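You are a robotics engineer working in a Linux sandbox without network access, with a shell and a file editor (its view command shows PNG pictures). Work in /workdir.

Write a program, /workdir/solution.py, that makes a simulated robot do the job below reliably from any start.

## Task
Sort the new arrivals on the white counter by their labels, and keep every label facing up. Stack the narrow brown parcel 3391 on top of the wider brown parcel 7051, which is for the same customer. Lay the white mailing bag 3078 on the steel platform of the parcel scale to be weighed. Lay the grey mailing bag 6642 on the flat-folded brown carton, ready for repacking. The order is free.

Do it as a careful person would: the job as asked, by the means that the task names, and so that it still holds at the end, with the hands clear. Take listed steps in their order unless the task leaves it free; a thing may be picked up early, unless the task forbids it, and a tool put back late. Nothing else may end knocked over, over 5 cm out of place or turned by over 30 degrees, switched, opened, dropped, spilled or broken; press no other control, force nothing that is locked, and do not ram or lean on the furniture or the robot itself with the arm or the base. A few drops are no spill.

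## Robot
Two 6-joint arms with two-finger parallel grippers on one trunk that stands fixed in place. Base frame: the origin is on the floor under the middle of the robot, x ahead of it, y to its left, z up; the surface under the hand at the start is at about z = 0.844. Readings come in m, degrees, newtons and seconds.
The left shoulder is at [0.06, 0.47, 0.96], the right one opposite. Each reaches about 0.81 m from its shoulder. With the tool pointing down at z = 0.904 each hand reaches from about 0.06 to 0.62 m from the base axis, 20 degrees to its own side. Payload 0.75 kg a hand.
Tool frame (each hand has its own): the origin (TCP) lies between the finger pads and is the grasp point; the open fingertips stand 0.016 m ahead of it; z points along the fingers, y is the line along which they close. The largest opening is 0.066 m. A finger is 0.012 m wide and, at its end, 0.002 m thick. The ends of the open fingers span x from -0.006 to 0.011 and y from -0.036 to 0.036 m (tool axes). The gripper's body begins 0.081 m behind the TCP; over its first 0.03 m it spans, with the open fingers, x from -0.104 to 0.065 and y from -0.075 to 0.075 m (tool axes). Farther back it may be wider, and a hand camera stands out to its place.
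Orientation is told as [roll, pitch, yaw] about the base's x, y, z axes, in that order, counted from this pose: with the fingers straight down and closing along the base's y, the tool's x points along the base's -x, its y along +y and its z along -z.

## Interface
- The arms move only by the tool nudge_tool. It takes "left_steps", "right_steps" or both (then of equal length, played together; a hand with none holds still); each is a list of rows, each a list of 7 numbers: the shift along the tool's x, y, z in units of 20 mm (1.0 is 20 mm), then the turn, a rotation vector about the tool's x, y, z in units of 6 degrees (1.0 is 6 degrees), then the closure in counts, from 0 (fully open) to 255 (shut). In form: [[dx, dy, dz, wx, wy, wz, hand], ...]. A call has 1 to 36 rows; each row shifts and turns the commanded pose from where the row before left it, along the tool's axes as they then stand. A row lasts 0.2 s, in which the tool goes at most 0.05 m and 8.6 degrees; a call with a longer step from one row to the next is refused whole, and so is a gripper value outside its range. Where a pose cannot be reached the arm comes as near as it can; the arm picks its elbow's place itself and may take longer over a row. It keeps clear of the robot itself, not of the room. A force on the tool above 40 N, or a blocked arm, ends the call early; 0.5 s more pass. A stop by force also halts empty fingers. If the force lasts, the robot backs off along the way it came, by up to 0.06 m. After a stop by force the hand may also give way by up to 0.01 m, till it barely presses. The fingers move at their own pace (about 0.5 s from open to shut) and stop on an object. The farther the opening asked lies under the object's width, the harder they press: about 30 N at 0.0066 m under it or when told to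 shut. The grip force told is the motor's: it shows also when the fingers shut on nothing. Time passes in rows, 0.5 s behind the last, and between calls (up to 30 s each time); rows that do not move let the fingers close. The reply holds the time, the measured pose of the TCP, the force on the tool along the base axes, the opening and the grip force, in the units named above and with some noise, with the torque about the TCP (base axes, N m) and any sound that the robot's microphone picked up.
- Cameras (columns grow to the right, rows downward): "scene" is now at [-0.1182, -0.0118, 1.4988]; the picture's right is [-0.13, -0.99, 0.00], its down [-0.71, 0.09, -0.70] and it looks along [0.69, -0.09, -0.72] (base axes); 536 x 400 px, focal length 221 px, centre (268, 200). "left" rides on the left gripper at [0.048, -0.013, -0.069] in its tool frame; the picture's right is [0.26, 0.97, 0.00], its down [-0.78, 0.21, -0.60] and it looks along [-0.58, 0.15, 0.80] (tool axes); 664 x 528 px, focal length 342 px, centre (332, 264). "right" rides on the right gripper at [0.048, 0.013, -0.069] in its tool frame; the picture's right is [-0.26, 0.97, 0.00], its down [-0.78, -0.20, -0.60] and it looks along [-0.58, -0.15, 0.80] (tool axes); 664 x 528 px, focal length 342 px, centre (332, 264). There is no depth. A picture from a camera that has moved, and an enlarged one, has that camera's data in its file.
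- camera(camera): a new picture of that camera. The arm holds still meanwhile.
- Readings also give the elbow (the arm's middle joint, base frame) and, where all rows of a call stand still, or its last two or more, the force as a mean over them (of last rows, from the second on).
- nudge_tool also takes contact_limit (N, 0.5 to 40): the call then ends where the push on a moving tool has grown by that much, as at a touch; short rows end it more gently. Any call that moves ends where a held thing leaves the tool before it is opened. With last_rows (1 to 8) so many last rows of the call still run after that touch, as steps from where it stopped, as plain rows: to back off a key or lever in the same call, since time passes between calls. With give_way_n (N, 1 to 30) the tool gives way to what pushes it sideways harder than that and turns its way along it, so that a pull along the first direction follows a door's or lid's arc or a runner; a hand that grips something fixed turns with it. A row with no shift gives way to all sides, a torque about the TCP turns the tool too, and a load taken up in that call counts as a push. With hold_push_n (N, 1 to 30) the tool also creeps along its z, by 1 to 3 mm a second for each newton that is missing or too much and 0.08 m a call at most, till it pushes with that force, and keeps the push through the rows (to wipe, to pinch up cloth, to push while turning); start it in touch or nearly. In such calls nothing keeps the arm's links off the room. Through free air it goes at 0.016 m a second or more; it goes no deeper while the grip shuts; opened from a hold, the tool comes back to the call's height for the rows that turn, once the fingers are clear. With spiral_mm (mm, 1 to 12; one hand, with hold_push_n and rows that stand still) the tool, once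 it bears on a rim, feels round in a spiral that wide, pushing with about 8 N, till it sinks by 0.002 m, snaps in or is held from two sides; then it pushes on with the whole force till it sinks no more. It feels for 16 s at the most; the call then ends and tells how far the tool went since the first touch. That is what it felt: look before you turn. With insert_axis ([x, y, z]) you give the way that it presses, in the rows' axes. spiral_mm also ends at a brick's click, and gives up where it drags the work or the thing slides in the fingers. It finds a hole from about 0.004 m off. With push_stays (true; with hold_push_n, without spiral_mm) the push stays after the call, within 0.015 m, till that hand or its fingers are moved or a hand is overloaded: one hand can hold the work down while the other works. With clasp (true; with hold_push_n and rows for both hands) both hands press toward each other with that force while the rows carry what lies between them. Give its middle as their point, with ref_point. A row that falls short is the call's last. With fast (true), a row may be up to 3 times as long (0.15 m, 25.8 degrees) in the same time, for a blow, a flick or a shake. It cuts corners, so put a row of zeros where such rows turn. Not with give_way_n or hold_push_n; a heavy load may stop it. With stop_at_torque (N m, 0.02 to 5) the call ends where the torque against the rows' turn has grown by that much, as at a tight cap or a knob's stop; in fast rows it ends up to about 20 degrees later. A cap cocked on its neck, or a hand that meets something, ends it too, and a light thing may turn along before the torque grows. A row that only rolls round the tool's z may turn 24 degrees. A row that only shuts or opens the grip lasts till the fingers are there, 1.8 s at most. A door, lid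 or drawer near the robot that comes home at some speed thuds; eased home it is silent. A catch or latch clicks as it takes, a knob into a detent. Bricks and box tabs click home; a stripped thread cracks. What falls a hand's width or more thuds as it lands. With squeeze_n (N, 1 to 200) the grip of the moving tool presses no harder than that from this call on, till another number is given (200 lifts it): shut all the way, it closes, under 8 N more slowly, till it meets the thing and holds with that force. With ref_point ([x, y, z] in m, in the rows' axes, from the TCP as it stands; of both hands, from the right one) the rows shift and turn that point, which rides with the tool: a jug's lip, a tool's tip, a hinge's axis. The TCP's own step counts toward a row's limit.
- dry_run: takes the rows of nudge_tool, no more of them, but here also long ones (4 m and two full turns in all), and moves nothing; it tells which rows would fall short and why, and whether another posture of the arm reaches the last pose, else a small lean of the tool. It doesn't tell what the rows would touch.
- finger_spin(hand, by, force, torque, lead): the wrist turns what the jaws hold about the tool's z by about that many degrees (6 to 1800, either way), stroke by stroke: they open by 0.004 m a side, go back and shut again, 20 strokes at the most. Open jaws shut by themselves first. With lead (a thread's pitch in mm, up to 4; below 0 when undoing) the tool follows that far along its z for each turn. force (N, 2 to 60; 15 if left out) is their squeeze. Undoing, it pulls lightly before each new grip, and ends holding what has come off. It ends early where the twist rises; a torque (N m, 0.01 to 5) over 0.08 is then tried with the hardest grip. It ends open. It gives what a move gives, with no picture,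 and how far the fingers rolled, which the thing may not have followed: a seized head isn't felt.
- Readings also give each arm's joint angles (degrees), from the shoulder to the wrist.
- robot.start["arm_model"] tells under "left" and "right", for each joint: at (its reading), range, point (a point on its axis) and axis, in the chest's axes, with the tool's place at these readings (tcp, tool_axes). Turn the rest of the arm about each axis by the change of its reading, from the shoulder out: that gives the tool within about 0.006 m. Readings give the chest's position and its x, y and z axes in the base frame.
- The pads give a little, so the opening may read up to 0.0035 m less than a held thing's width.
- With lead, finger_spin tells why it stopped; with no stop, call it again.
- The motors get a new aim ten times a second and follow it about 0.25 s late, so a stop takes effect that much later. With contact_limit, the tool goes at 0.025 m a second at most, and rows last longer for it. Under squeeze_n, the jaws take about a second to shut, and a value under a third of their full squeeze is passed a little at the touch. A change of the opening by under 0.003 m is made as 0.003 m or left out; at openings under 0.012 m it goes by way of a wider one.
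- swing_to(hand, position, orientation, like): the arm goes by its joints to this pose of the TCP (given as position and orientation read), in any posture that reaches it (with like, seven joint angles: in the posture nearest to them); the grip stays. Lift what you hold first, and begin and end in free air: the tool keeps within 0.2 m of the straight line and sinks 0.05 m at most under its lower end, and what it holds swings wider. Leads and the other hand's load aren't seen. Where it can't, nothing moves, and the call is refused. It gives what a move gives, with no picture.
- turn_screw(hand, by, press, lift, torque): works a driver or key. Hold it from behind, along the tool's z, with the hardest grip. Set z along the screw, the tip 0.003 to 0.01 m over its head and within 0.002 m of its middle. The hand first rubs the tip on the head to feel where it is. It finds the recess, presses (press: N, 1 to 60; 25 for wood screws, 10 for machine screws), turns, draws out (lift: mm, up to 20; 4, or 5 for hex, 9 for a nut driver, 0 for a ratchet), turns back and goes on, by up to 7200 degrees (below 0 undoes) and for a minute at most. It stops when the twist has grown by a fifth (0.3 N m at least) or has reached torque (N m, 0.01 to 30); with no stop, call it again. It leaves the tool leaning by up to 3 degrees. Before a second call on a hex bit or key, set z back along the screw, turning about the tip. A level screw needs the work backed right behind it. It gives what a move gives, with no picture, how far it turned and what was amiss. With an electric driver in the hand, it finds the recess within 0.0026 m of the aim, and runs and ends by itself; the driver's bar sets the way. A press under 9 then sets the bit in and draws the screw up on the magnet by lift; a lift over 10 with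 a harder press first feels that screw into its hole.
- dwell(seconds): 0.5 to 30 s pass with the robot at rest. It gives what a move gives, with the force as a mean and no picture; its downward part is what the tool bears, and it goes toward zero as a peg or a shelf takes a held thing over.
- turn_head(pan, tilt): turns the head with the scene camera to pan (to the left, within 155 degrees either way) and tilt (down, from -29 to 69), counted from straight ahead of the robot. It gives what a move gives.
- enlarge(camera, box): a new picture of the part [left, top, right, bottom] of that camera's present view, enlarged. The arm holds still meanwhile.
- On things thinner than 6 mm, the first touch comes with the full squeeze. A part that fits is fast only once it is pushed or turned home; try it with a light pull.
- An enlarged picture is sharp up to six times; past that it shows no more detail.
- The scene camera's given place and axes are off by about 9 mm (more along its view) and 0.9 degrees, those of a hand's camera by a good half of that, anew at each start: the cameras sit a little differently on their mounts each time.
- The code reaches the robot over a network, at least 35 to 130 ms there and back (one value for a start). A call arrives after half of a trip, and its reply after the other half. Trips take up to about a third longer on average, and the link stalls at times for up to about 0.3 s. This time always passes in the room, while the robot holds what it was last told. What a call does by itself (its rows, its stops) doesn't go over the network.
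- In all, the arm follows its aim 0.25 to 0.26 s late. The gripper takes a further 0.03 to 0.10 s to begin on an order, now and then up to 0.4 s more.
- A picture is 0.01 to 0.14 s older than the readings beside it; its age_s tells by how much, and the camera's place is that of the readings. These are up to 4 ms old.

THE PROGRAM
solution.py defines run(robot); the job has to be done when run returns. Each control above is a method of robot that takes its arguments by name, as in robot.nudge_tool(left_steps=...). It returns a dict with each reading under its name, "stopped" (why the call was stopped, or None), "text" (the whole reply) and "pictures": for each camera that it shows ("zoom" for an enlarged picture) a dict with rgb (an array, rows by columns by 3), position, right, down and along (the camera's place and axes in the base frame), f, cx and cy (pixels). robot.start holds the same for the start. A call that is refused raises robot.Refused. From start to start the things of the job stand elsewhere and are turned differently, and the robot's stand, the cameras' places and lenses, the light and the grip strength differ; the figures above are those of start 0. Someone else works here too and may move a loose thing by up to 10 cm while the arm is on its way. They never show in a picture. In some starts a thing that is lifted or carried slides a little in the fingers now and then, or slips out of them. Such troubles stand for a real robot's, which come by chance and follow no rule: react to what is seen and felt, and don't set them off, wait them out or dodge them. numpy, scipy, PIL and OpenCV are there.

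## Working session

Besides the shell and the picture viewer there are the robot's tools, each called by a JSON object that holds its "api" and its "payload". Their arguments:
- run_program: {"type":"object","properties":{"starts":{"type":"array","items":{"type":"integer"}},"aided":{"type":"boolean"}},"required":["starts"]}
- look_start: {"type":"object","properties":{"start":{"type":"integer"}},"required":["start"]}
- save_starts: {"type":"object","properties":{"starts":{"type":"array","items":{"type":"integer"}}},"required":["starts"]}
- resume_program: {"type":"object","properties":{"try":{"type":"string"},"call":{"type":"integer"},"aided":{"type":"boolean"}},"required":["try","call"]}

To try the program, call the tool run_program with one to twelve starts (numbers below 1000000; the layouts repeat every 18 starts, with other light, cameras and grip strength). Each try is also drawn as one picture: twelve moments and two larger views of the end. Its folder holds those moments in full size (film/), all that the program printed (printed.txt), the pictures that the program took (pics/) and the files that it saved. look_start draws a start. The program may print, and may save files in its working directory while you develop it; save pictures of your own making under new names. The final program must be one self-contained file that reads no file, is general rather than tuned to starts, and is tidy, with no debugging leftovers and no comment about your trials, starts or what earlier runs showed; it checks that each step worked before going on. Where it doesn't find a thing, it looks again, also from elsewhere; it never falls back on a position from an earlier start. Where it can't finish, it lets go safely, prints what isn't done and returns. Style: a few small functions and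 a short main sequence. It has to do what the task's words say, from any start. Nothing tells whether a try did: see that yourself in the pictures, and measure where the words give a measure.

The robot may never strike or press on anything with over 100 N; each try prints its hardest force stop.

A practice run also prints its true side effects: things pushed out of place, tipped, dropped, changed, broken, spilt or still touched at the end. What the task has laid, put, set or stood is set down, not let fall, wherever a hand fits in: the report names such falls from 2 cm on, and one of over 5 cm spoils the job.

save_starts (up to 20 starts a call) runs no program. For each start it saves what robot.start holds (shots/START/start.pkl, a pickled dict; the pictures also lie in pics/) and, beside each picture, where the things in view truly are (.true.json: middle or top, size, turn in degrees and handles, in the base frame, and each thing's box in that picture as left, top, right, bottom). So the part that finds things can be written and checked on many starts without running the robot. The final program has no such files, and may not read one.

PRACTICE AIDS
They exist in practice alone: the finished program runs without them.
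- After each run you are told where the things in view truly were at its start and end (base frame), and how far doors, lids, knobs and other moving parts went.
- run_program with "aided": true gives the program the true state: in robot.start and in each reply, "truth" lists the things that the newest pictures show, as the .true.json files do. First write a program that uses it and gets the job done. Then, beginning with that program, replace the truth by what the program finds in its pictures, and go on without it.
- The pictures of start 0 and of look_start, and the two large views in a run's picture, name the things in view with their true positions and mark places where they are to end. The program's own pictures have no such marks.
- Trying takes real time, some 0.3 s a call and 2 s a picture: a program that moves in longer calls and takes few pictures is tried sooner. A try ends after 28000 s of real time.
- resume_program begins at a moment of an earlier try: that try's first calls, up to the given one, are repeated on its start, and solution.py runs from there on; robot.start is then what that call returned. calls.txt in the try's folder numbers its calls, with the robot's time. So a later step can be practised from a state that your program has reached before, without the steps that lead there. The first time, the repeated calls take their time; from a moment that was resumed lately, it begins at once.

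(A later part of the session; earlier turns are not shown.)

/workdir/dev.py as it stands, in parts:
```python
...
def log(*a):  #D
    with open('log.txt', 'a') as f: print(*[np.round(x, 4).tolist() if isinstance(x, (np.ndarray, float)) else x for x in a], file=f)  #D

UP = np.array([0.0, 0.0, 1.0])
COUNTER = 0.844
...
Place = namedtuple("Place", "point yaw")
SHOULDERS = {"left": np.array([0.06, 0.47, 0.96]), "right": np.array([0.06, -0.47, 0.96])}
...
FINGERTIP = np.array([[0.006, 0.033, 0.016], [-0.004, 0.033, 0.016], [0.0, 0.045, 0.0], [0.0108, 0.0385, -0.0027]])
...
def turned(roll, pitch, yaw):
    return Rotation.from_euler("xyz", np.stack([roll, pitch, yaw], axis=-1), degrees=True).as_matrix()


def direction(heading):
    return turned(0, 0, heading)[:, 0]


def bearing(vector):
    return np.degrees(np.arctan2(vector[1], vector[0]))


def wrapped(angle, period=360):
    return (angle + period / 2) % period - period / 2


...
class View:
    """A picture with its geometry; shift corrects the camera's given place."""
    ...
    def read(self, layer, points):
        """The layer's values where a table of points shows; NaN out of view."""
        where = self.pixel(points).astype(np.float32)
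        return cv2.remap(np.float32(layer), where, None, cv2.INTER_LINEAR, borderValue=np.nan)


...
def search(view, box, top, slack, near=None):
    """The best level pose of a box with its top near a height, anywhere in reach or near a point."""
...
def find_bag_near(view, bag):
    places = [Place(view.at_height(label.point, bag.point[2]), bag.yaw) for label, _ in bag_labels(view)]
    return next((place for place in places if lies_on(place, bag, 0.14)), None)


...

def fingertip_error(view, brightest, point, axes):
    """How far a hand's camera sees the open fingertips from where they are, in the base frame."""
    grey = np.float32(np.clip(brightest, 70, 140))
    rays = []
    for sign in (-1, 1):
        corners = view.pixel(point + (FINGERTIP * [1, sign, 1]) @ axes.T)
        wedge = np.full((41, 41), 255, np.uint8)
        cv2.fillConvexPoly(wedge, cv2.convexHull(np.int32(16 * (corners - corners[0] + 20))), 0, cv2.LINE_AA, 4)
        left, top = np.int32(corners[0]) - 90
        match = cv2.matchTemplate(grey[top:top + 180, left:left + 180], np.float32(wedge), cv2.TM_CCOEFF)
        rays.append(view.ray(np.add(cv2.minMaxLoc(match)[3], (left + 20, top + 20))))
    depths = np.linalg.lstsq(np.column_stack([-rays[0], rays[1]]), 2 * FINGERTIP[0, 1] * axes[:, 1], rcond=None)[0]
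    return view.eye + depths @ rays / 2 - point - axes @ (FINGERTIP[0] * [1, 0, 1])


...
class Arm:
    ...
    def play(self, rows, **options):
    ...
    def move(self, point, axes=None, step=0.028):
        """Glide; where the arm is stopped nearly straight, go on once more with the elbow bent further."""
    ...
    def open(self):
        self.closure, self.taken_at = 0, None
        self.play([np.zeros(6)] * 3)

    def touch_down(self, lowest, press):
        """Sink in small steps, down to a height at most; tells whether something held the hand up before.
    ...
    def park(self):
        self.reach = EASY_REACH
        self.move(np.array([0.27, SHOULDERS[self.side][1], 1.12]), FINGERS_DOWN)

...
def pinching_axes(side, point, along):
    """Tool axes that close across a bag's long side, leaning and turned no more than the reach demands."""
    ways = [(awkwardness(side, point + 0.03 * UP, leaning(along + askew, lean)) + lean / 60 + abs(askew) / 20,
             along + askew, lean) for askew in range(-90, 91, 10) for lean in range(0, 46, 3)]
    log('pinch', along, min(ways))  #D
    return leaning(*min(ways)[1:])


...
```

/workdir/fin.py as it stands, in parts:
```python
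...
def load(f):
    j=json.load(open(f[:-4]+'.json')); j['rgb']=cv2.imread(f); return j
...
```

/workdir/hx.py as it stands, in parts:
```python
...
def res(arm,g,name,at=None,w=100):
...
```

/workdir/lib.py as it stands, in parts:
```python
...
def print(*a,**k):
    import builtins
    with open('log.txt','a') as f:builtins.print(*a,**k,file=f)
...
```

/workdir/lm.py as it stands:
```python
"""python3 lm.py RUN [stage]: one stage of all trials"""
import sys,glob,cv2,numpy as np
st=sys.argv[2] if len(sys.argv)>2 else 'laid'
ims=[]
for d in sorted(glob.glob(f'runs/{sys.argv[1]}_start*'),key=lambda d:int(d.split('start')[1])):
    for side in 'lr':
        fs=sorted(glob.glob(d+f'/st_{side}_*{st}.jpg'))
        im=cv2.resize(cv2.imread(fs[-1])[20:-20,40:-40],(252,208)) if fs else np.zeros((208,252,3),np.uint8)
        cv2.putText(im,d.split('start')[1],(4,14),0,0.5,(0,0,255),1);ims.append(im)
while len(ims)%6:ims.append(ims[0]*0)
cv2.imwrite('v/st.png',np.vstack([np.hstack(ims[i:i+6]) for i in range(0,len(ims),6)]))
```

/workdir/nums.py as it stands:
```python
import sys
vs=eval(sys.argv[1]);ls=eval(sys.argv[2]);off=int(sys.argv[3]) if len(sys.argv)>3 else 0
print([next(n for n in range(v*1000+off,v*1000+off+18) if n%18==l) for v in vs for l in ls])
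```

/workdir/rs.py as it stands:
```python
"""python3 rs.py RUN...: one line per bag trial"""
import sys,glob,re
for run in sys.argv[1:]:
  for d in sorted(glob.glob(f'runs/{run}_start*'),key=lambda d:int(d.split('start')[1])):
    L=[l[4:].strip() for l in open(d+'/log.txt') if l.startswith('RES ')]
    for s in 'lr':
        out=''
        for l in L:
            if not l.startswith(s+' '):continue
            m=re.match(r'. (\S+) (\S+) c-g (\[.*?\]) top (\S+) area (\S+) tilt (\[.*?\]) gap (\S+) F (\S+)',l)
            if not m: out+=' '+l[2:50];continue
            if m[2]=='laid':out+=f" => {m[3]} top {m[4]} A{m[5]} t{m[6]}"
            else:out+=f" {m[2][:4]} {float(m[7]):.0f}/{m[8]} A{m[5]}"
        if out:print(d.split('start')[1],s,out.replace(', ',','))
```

```bash
cd /workdir && python3 rs.py 033 && python3 lm.py 033
```

```text
21006 l  shut 14/18 A70 over 13/17 A68 down 12/19 A71 => [11,1,21] top 59 A78 t[-12,10]
21006 r  shut 3/22 A68 over 3/20 A69 down 3/20 A68 => [10,-2,28] top 90 A74 t[3,-14]
21007 l  shut 14/17 A60 over 12/19 A64 down 12/17 A64 => [8,-1,23] top 63 A66 t[-20,6]
21007 r  shut 1/24 A52 over 1/24 A51 down 1/25 A65 => [-14,-6,26] top 59 A69 t[-8,4]
21008 l  shut 13/19 A70 over 2/18 A48 down 2/18 A59 => [-6,3,21] top 54 A69 t[-14,7]
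21008 r  shut 1/0 A98 over 1/0 A99 down 1/0 A99 => [246,34,6] top 27 A99 t[-5,0]
21009 l  shut 14/18 A56 over 14/16 A61 down 14/16 A63 => [9,10,24] top 75 A72 t[-21,6]
21009 r  shut 5/20 A55 over 2/17 A60 down 2/18 A63 => [-7,-2,26] top 61 A65 t[-4,-1]
22014 l  shut 15/18 A86 over 12/20 A56 down 11/19 A63 => [-11,17,17] top 51 A65 t[-6,1]
22014 r  shut 15/15 A67 over 13/18 A66 down 13/18 A68 => [-2,-14,29] top 75 A74 t[-13,-8]
22015 l  shut 14/17 A77 over 13/18 A78 down 12/19 A81 => [1,0,15] top 44 A91 t[1,0]
22015 r  shut 17/17 A88 over 12/17 A35 down 12/20 A18 => [-48,11,38] top 114 A24 t[43,12]
22016 l  shut 13/17 A87 over 12/18 A39 down 12/18 A29 => [-55,13,37] top 113 A23 t[25,-5]
22016 r  shut 16/18 A67 over 5/17 A56 down 3/18 A58 => [1,-11,29] top 80 A59 t[-16,10]
22017 l  shut 14/18 A84 over 12/17 A60 down 12/18 A79 => [-9,19,18] top 51 A77 t[-8,6]
22017 r  shut 17/19 A84 over 14/19 A72 down 14/18 A79 => [-2,2,17] top 54 A87 t[-5,-6]
23004 l  shut 13/18 A82 over 12/16 A39 down 11/24 A21 => [-100,14,36] top 113 A29 t[38,17]
23004 r  shut 13/18 A85 over 12/15 A61 down 10/25 A80 => [1,9,24] top 54 A86 t[-2,-8]
23005 l  shut 15/15 A60 over 11/17 A57 down 8/18 A54 => [-51,-4,23] top 62 A66 t[8,-8]
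23005 r  shut 19/19 A95 over 12/19 A41 down 12/19 A48 => [-46,-3,29] top 73 A50 t[6,6]
23006 l  shut 17/18 A86 over 12/17 A50 down 1/19 A34 => [-54,4,26] top 88 A39 t[-3,2]
23006 r  shut 13/18 A73 over 12/20 A53 down 12/20 A59 => [-19,7,36] top 82 A47 t[-4,-7]
23007 l  shut 13/18 A68 over 11/19 A58 down 10/17 A75 => [-11,1,27] top 91 A72 t[-20,-6]
23007 r  shut 22/17 A91 over 1/20 A44 down 1/20 A45 => [-36,8,26] top 67 A50 t[8,4]
```

View /workdir/v/st.png

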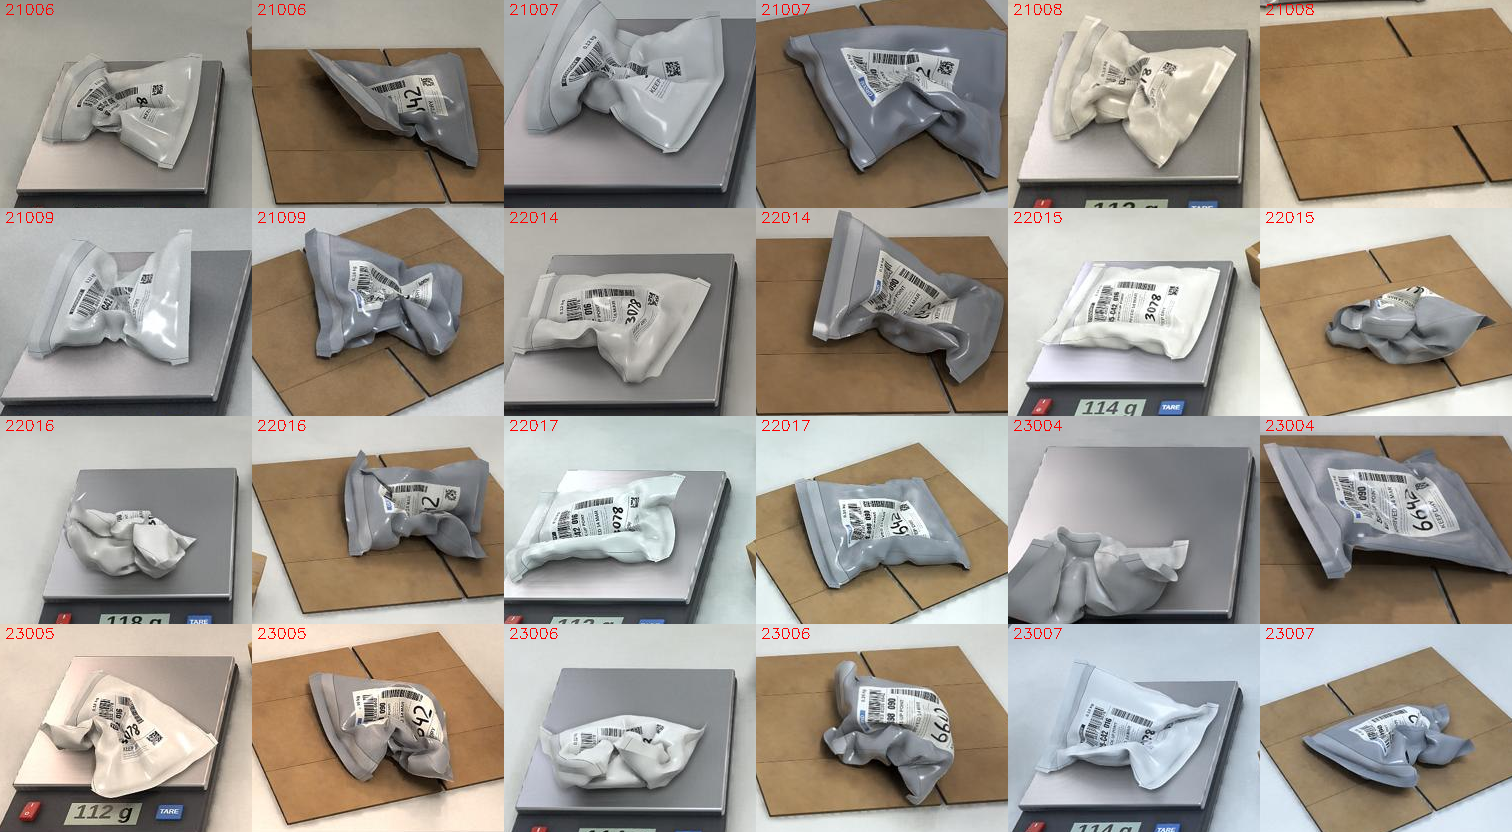

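```bash
cd /workdir && cat > hv.py <<'E'
import sys,glob,pickle,numpy as np,cv2
ims=[]
for d in sys.argv[1:]:
    for f in sorted(glob.glob(f'runs/033_start{d}/hand_*.pkl')):
        h=pickle.load(open(f,'rb'));im=cv2.resize(h['pic']['rgb'][...,::-1],(415,330),interpolation=cv2.INTER_AREA).copy()
        cv2.putText(im,f'{d} {h["side"]}',(3,14),0,0.5,(0,0,255));ims.append(im)
cv2.imwrite('v/hv.png',np.vstack([np.hstack(ims[i:i+4]) for i in range(0,len(ims),4)]))
E
python3 hv.py 21008 22015 22016
```

```text
(no output)
```

View /workdir/v/hv.png

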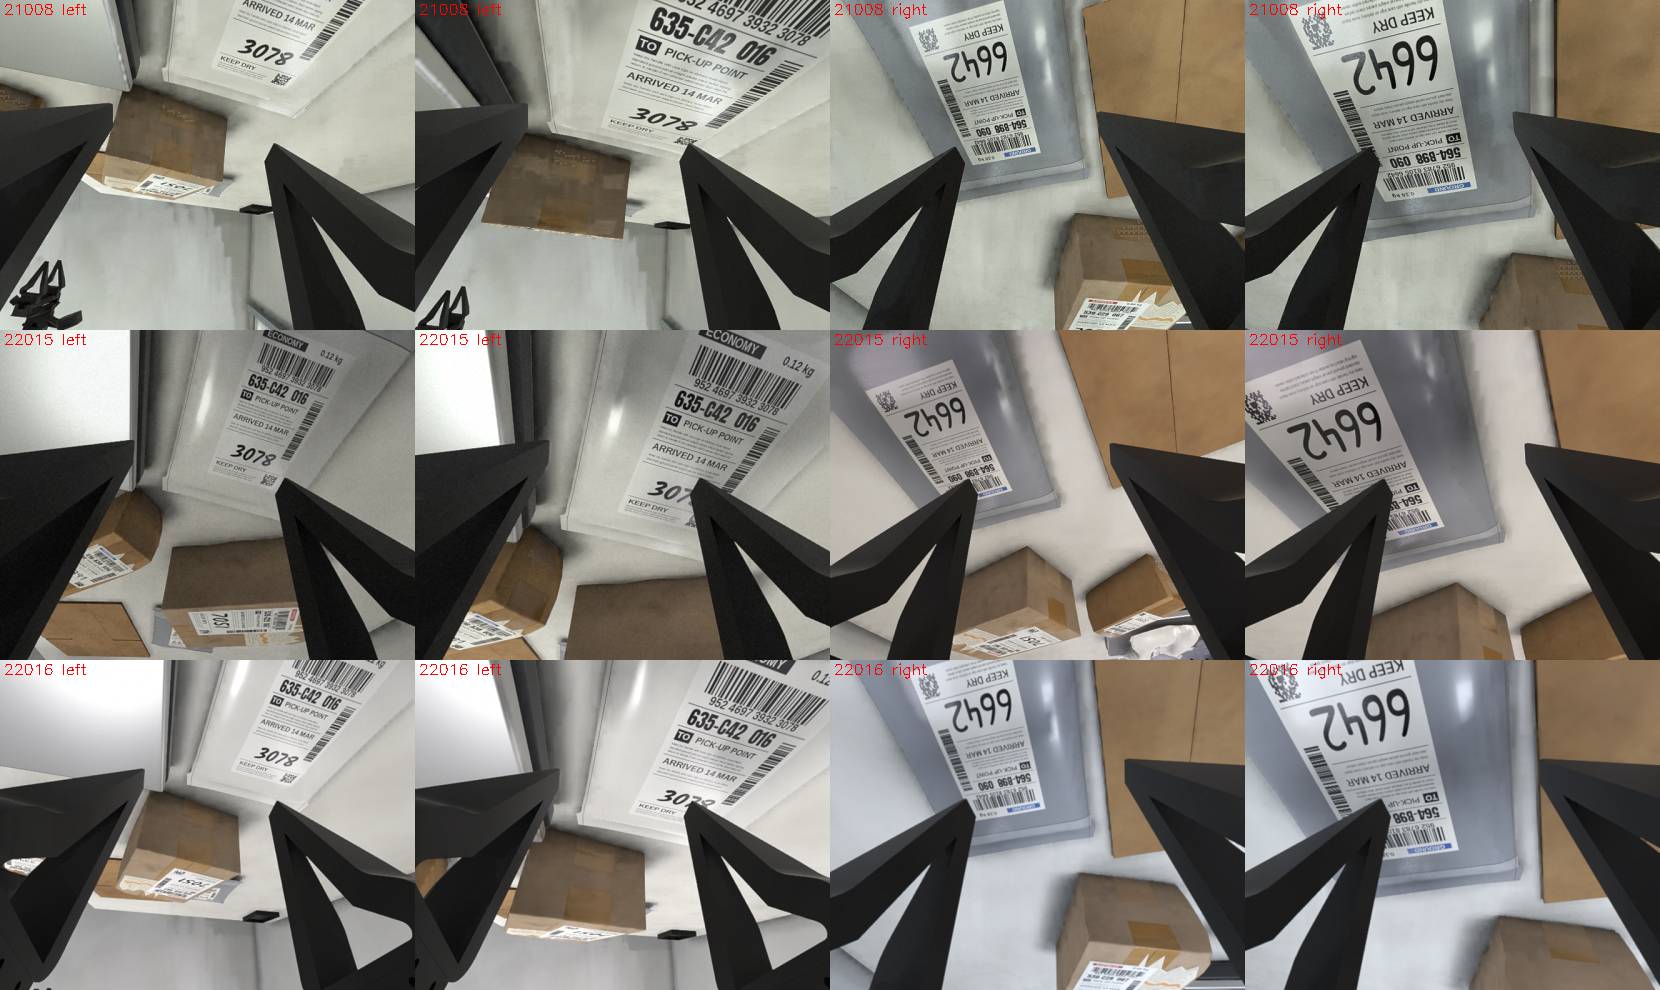

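```bash
cd /workdir && cat > hv2.py <<'E'
import sys,glob,pickle,numpy as np,cv2
import dev
from dev import *
dev.log=lambda *a:None
ims=[]
for d in sorted(glob.glob('runs/033_start*')):
    k=int(d.split('start')[1]);dx={21:-31,22:-54,23:-68}[k//1000]
    s=''
    for i,f in enumerate(sorted(glob.glob(d+'/hand_*.pkl'))):
        h=pickle.load(open(f,'rb'))
        err=fingertip_error(View(h['pic']),h['brightest'],h['point'],h['axes'])
        v=View(h['pic'],-err);bag=Place(h['bag'],h['yaw'])
        seen=find_bag_near(v,bag)
        if i%2==0: s=f'{k} {h["side"][0]} dx {dx} '
        s+=f' | z {h["point"][2]-COUNTER:.3f} '+(f'{np.round((seen.point-bag.point)[:2]*1000).astype(int)}' if seen else 'none')
        if i%2: print(s)
        x,y=np.mgrid[0.12:-0.12:-0.001,0.15:-0.15:-0.001]
        plan=np.dstack([x+bag.point[0],y+bag.point[1],np.full_like(x,bag.point[2])])
        im=np.dstack([np.nan_to_num(v.read(v.rgb[...,c],plan)) for c in (2,1,0)]).clip(0,255).astype(np.uint8)
        cv2.drawMarker(im,(150,120),(0,0,255))
        if seen: o=(seen.point-bag.point)*1000;cv2.drawMarker(im,(int(150-o[1]),int(120-o[0])),(0,255,0))
        cv2.putText(im,f'{k}',(3,14),0,0.5,(0,0,255));ims.append(cv2.resize(im,(225,180),interpolation=cv2.INTER_AREA))
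cv2.imwrite('v/hv.png',np.vstack([np.hstack(ims[i:i+8]) for i in range(0,len(ims),8)]))
E
python3 hv2.py
```

```text
21006 l dx -31  | z 0.142 [-1 -8] | z 0.078 [3 0]
21006 r dx -31  | z 0.141 [4 9] | z 0.071 [3 5]
21007 l dx -31  | z 0.143 [-1 15] | z 0.076 [-1  6]
21007 r dx -31  | z 0.144 [ 3 18] | z 0.074 [ 3 12]
21008 l dx -31  | z 0.144 [ -2 -27] | z 0.076 [  0 -12]
21008 r dx -31  | z 0.142 [-2  7] | z 0.076 [-3  5]
21009 l dx -31  | z 0.143 [-3 -9] | z 0.076 [-2 -3]
21009 r dx -31  | z 0.142 [ 3 28] | z 0.073 [ 4 11]
22014 l dx -54  | z 0.143 [ 2 11] | z 0.076 [-1 25]
22014 r dx -54  | z 0.143 [6 9] | z 0.077 [5 7]
22015 l dx -54  | z 0.142 [1 1] | z 0.078 [-1  4]
22015 r dx -54  | z 0.142 [4 9] | z 0.073 [  4 -18]
22016 l dx -54  | z 0.145 [-8 -4] | z 0.076 [-4  7]
22016 r dx -54  | z 0.141 [-5 10] | z 0.076 [-3  4]
22017 l dx -54  | z 0.143 [ -3 -11] | z 0.078 [-3 -3]
22017 r dx -54  | z 0.145 [0 9] | z 0.078 [2 5]
23004 l dx -68  | z 0.146 [ 3 20] | z 0.074 none
23004 r dx -68  | z 0.140 [3 8] | z 0.076 [  5 -21]
23005 l dx -68  | z 0.141 [-1 11] | z 0.079 [-1 22]
23005 r dx -68  | z 0.144 [2 2] | z 0.073 [  1 -17]
23006 l dx -68  | z 0.143 [-12   3] | z 0.074 [-4 27]
23006 r dx -68  | z 0.142 [-5  5] | z 0.077 [ -4 -18]
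23007 l dx -68  | z 0.145 [-5 -2] | z 0.079 [-6 19]
23007 r dx -68  | z 0.144 [-2 13] | z 0.079 [  0 -11]
```

View /workdir/v/hv.png

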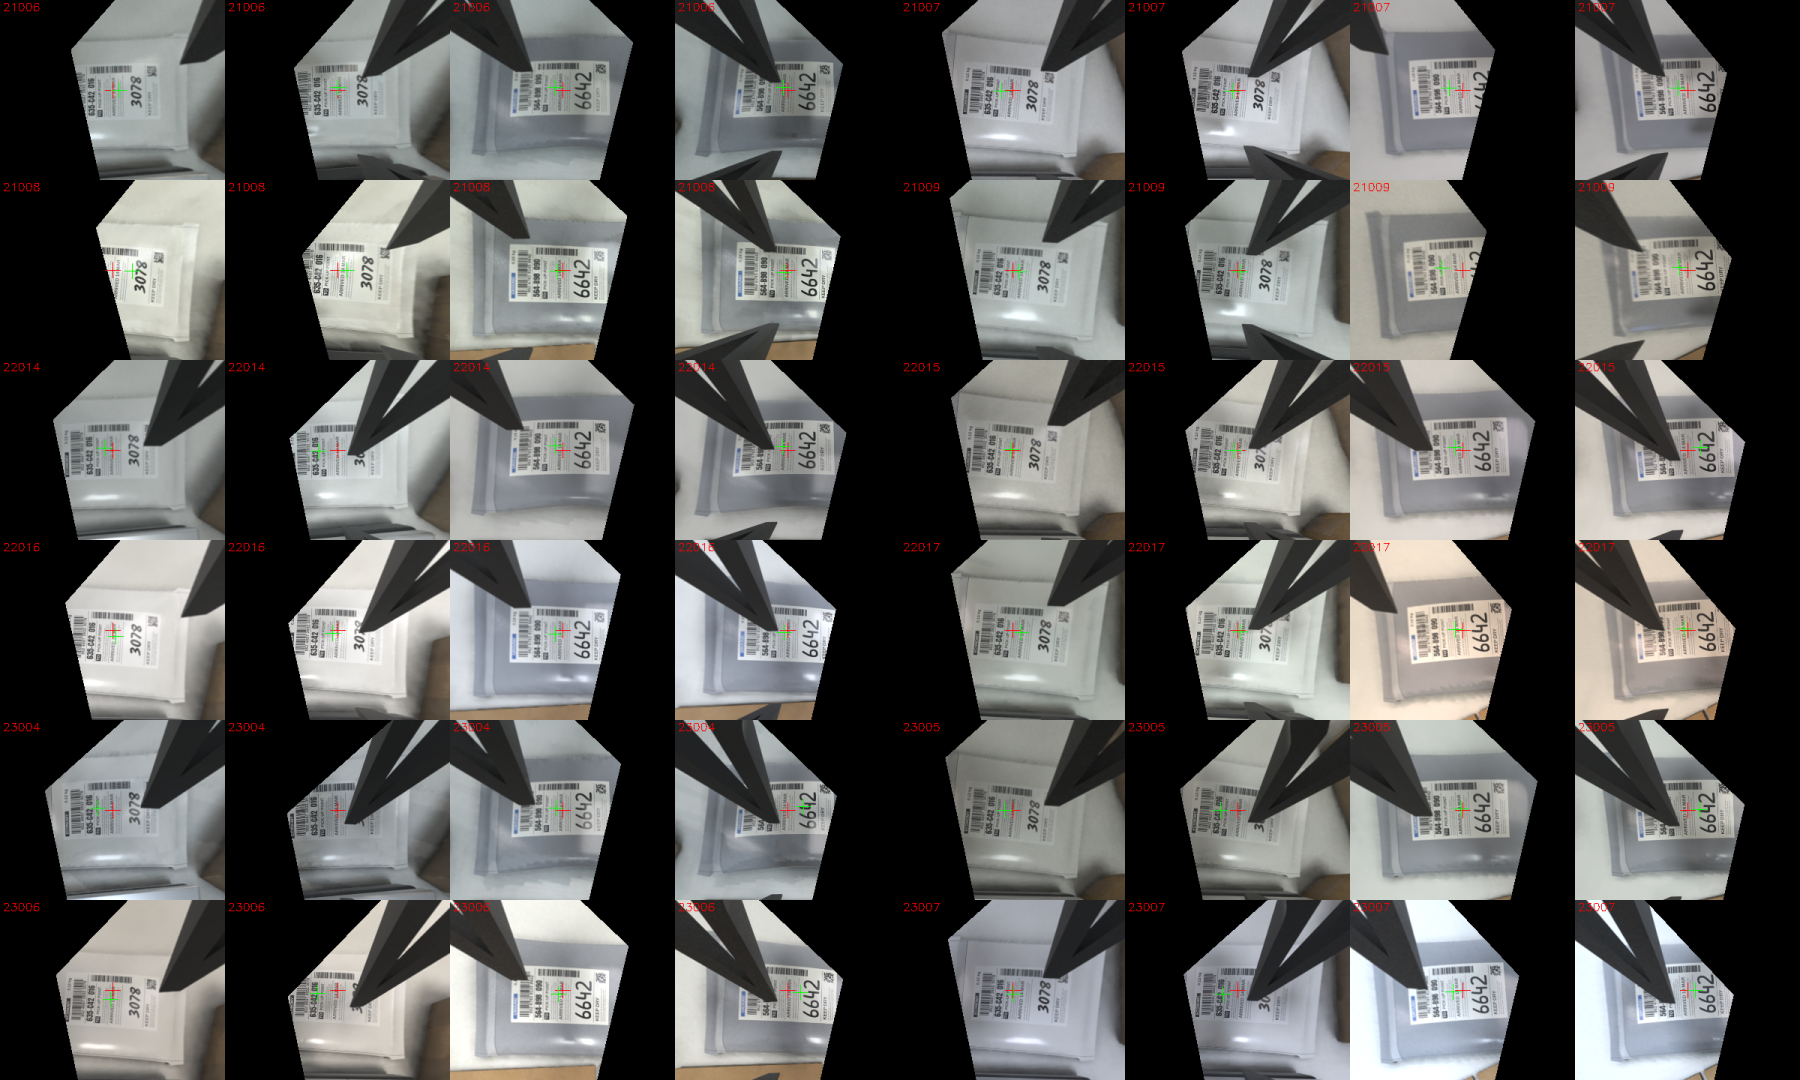

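```bash
cd /workdir && cat > rel.py <<'E'
import sys,glob,re,ast,numpy as np
rows=[]
for r in sys.argv[1:]:
  for d in sorted(glob.glob(f'runs/{r}_start*')):
    L=open(d+'/log.txt').read().splitlines();cur={}
    for i,l in enumerate(L):
        if l.startswith('RES') and 'c-g' in l:
            w=l.split();side,stage=w[1],w[3]
            cg=ast.literal_eval(re.search(r'c-g (\[.*?\])',l).group(1));A=int(re.search(r'area (-?\d+)',l).group(1));t=ast.literal_eval(re.search(r'tilt (\[.*?\])',l).group(1));gap=float(re.search(r'gap ([\d.]+)',l).group(1));top=int(re.search(r'top (-?\d+)',l).group(1))
            cor,tcp=L[i+1][4:].split(' tcp ');cor=np.array(ast.literal_eval(cor));tcp=np.array(ast.literal_eval(tcp))
            cur[side,stage]=dict(cg=np.array(cg),A=A,t=t,gap=gap,cor=cor,tcp=tcp,top=top)
    for s in 'lr':
        if (s,'laid') in cur and (s,'over') in cur:
            a,b,c=cur[s,'shut'],cur[s,'over'],cur[s,'laid']
            rows.append((s,a['tcp'][0],f"{d[5:8]} {d.split('start')[1]:5s} {s} tcp {a['tcp']} gap {a['gap']:.0f} A{a['A']} | over A{b['A']} t{b['t']} c-tcp {b['cg']-b['tcp']} low {(b['cor'][:,2]-b['tcp'][2]).min()} | laid {c['cg']} top {c['top']} A{c['A']} t{c['t']}"))
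for r in sorted(rows):print(r[2])
E
python3 rel.py 032 033
```

```text
033 23004 l tcp [-66   4  18] gap 13 A82 | over A39 t[53, 15] c-tcp [ -1   5 -68] low -132 | laid [-100   14   36] top 113 A29 t[38, 17]
033 23006 l tcp [-65   5  20] gap 17 A86 | over A50 t[38, -3] c-tcp [ 11  -1 -74] low -133 | laid [-54   4  26] top 88 A39 t[-3, 2]
033 23007 l tcp [-64   4  21] gap 13 A68 | over A58 t[17, -35] c-tcp [ 37  12 -47] low -136 | laid [-11   1  27] top 91 A72 t[-20, -6]
033 23005 l tcp [-59   4  17] gap 15 A60 | over A57 t[22, -13] c-tcp [  9   3 -56] low -94 | laid [-51  -4  23] top 62 A66 t[8, -8]
033 22015 l tcp [-49   3  17] gap 14 A77 | over A78 t[11, -5] c-tcp [ 34  -7 -24] low -54 | laid [ 1  0 15] top 44 A91 t[1, 0]
033 22014 l tcp [-48   3  20] gap 15 A86 | over A56 t[19, -15] c-tcp [ 19  16 -45] low -107 | laid [-11  17  17] top 51 A65 t[-6, 1]
033 22016 l tcp [-48   8  22] gap 13 A87 | over A39 t[43, -18] c-tcp [ -3   1 -62] low -105 | laid [-55  13  37] top 113 A23 t[25, -5]
033 22017 l tcp [-48  -1  18] gap 14 A84 | over A60 t[28, 17] c-tcp [ 26  10 -46] low -131 | laid [-9 19 18] top 51 A77 t[-8, 6]
032 20003 l tcp [-45   1  18] gap 15 A83 | over A71 t[20, -4] c-tcp [ 25  10 -36] low -86 | laid [-12  19  16] top 46 A91 t[-9, 2]
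032 19013 l tcp [-44   5  19] gap 14 A70 | over A75 t[1, -13] c-tcp [ 36  -3 -22] low -66 | laid [-5  2 17] top 53 A84 t[-11, -2]
032 19007 l tcp [-37   7  26] gap 14 A79 | over A73 t[7, -3] c-tcp [ 30  -4 -36] low -60 | laid [-7  2 20] top 52 A86 t[-12, 1]
032 19010 l tcp [-37   7  26] gap 14 A74 | over A66 t[-36, -1] c-tcp [ 29  -7 -14] low -65 | laid [-1  3 19] top 70 A80 t[-19, -5]
032 19014 l tcp [-37   0  19] gap 13 A57 | over A56 t[-26, -20] c-tcp [ 26   0 -16] low -60 | laid [-8  2 27] top 97 A62 t[-26, -10]
032 20000 l tcp [-37   6  26] gap 13 A73 | over A67 t[-19, 1] c-tcp [ 25  -6 -46] low -92 | laid [-19   1  19] top 50 A83 t[-10, 7]
032 20007 l tcp [-37  -1  19] gap 13 A72 | over A68 t[-9, -10] c-tcp [ 24  -1 -23] low -70 | laid [ 0 -3 22] top 49 A75 t[-16, 3]
032 19011 l tcp [-36   1  19] gap 13 A68 | over A64 t[-9, -14] c-tcp [ 23  15 -35] low -86 | laid [-13  11  21] top 62 A73 t[-13, 9]
032 19017 l tcp [-36   0  18] gap 11 A77 | over A66 t[-19, -15] c-tcp [ 29   2 -19] low -81 | laid [-10   4  22] top 49 A80 t[-14, 0]
032 20001 l tcp [-36  -2  19] gap 13 A75 | over A70 t[-14, 5] c-tcp [ 24   8 -23] low -49 | laid [-15   4  18] top 59 A80 t[-13, 9]
032 20004 l tcp [-36   1  18] gap 14 A54 | over A44 t[-19, -11] c-tcp [ 21  -1 -28] low -75 | laid [-7 -3 27] top 66 A54 t[-19, 1]
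032 20015 l tcp [-36   9  26] gap 10 A78 | over A57 t[13, -13] c-tcp [ 20  -2 -42] low -86 | laid [-18  -3  20] top 51 A79 t[-3, 1]
033 21007 l tcp [-30  -2  18] gap 14 A60 | over A64 t[-15, -9] c-tcp [ 21   4 -25] low -59 | laid [ 8 -1 23] top 63 A66 t[-20, 6]
033 21008 l tcp [-30   8  27] gap 13 A70 | over A48 t[-39, -19] c-tcp [ 14  -5 -34] low -108 | laid [-6  3 21] top 54 A69 t[-14, 7]
033 21006 l tcp [-29   2  23] gap 14 A70 | over A68 t[-8, -7] c-tcp [ 23   3 -20] low -64 | laid [11  1 21] top 59 A78 t[-12, 10]
033 21009 l tcp [-28   1  19] gap 14 A56 | over A61 t[-19, 5] c-tcp [ 20   7 -13] low -48 | laid [ 9 10 24] top 75 A72 t[-21, 6]
033 23005 r tcp [-64   0  19] gap 19 A95 | over A41 t[23, -8] c-tcp [ 19   4 -65] low -135 | laid [-46  -3  29] top 73 A50 t[6, 6]
033 23006 r tcp [-64   0  23] gap 13 A73 | over A53 t[14, -7] c-tcp [ 33   6 -75] low -128 | laid [-19   7  36] top 82 A47 t[-4, -7]
033 23007 r tcp [-63  -3  22] gap 22 A91 | over A44 t[27, 16] c-tcp [ 10   7 -82] low -133 | laid [-36   8  26] top 67 A50 t[8, 4]
033 23004 r tcp [-62   2  18] gap 13 A85 | over A61 t[46, -14] c-tcp [ 26  15 -53] low -133 | laid [ 1  9 24] top 54 A86 t[-2, -8]
033 22015 r tcp [-50   3  19] gap 17 A88 | over A35 t[33, 7] c-tcp [  3   5 -67] low -122 | laid [-48  11  38] top 114 A24 t[43, 12]
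033 22016 r tcp [-50   0  18] gap 16 A67 | over A56 t[-22, -4] c-tcp [ 34 -10 -29] low -70 | laid [  1 -11  29] top 80 A59 t[-16, 10]
033 22014 r tcp [-48   1  19] gap 15 A67 | over A66 t[17, -19] c-tcp [ 27 -10 -13] low -70 | laid [ -2 -14  29] top 75 A74 t[-13, -8]
033 22017 r tcp [-48  -2  21] gap 17 A84 | over A72 t[1, 6] c-tcp [ 37   1 -34] low -71 | laid [-2  2 17] top 54 A87 t[-5, -6]
032 19013 r tcp [-41 -11  29] gap 16 A78 | over A62 t[-13, -15] c-tcp [ 25  18 -36] low -88 | laid [-23   7  27] top 66 A61 t[-7, -4]
032 20003 r tcp [-40 -11  31] gap 15 A74 | over A49 t[4, -3] c-tcp [ 19  13 -53] low -109 | laid [-30   5  23] top 65 A63 t[-5, -2]
032 19014 r tcp [-38  -3  13] gap 15 A64 | over A53 t[-33, 0] c-tcp [ 40   7 -21] low -84 | laid [ 4  2 30] top 77 A65 t[-23, 4]
032 19017 r tcp [-38   4  19] gap 14 A64 | over A48 t[-7, -10] c-tcp [ 30   0 -67] low -97 | laid [-6 -4 33] top 80 A52 t[-22, -7]
032 20004 r tcp [-38  -4  13] gap 24 A74 | over A58 t[-31, -9] c-tcp [ 25  15 -31] low -78 | laid [-27   7  27] top 74 A70 t[-18, -7]
032 20015 r tcp [-38  -6  20] gap 16 A71 | over A68 t[2, -12] c-tcp [ 34  16 -29] low -61 | laid [ 0  8 25] top 67 A78 t[-20, -2]
032 20007 r tcp [-37   2  19] gap 13 A51 | over A52 t[6, -7] c-tcp [ 17   2 -70] low -103 | laid [-31  -4  29] top 67 A59 t[-2, 1]
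032 19007 r tcp [-35  -8  19] gap 14 A72 | over A53 t[10, -6] c-tcp [ 27  12 -58] low -113 | laid [ 4  2 31] top 79 A59 t[-19, -10]
032 19010 r tcp [-35   2  21] gap 16 A76 | over A53 t[-27, -19] c-tcp [ 36  -1 -37] low -107 | laid [-2  3 24] top 58 A65 t[-9, -9]
032 19011 r tcp [-35  -5  31] gap 2 A68 | over A44 t[6, -1] c-tcp [ 14  12 -68] low -81 | laid [-25  -1  28] top 68 A58 t[-14, -5]
032 20000 r tcp [-34   1  19] gap 15 A72 | over A61 t[-22, -3] c-tcp [ 34  -6 -34] low -92 | laid [-12  -5  23] top 57 A76 t[-8, 2]
032 20001 r tcp [-34  -6  24] gap 17 A77 | over A73 t[8, -8] c-tcp [ 19   4 -24] low -67 | laid [-18   1  20] top 52 A77 t[-9, -5]
033 21007 r tcp [-29  -2  23] gap 1 A52 | over A51 t[-21, 10] c-tcp [ 21   2 -54] low -98 | laid [-14  -6  26] top 59 A69 t[-8, 4]
033 21009 r tcp [-29  -4  26] gap 5 A55 | over A60 t[-12, -2] c-tcp [ 19   5 -55] low -89 | laid [-7 -2 26] top 61 A65 t[-4, -1]
033 21008 r tcp [-28   2  20] gap 1 A98 | over A99 t[-5, 0] c-tcp [ 296   34 -130] low -136 | laid [246  34   6] top 27 A99 t[-5, 0]
033 21006 r tcp [-26   3  19] gap 3 A68 | over A69 t[23, -6] c-tcp [ 17  -2 -12] low -39 | laid [10 -2 28] top 90 A74 t[3, -14]
```

```bash
cd /workdir && cat > q5.py <<'E'
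def carry(arm,bag,g,name,dx,path,sq=20):
    outward = bearing(bag.point - SHOULDERS[arm.side])
    inward = direction(outward + wrapped(bag.yaw - outward, 180))
    across = np.cross(UP,inward);across*=np.sign(across[0])
    p=bag.point + dx*across
    axes = pinching_axes(arm.side, p-0.02*UP, bearing(inward))
    point = p - FINGERTIP[0, 2] * axes[:, 2] * [1, 1, 0]
    arm.move(point + 0.12 * UP, axes);arm.move(point + 0.05 * UP, step=0.015)
    arm.move(np.array([*point[:2], COUNTER + 0.025]), step=0.01)
    arm.touch_down(COUNTER - 0.01, 0.012)
    b0=np.array([*bag.point[:2],COUNTER])
    arm.closure, arm.taken_at = 255, (arm.point, arm.aim_axes)
    arm.play([np.zeros(6)] * 3, squeeze_n=sq)
    res(arm,b0,name+' shut')
    pinch, axes = arm.aim, arm.aim_axes
    arm.move(np.array([*pinch[:2], g[2] + path[0][1]+0.01]), axes, 0.012)
    goal = g + (pinch - bag.point) * [1, 1, 0]
    for i,(x,h,t) in enumerate(path):
        arm.move(goal+h*UP+x*across,turned(0,t,0)@axes,0.018 if i==0 else 0.012)
        if i==0:res(arm,g,name+' over',g+0.07*UP+0.05*X,130)
    res(arm,g,name+' down',w=120)
    arm.open()
    arm.move(arm.aim + 0.12 * UP);arm.park();res(arm,g,name+' laid',w=120)
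S=[(0.11,0.17,0),(0.10,0.125,0),(0.07,0.085,0),(0.035,0.055,0),(0.0,0.04,0)]
A=[(0.08,0.17,0),(0.07,0.135,0),(-0.015,0.085,12),(0.018,0.04,12)]
V={24:dict(dx=-0.062,path=S),25:dict(dx=-0.056,path=A),26:dict(dx=-0.044,path=A)}
def trial(arm,bag,g,k):
    v=int(os.getcwd().split('start')[1])//1000
    carry(arm,bag,g,'V%d'%v,**V[v])
E
cat dev.py hx.py q5.py > solution.py; python3 -c "import ast;ast.parse(open('/workdir/solution.py').read())"; python3 nums.py 24,25,26 0,1,2,5
```

```text
[24012, 24013, 24014, 24017, 25002, 25003, 25004, 25007, 26010, 26011, 26012, 26015]
```

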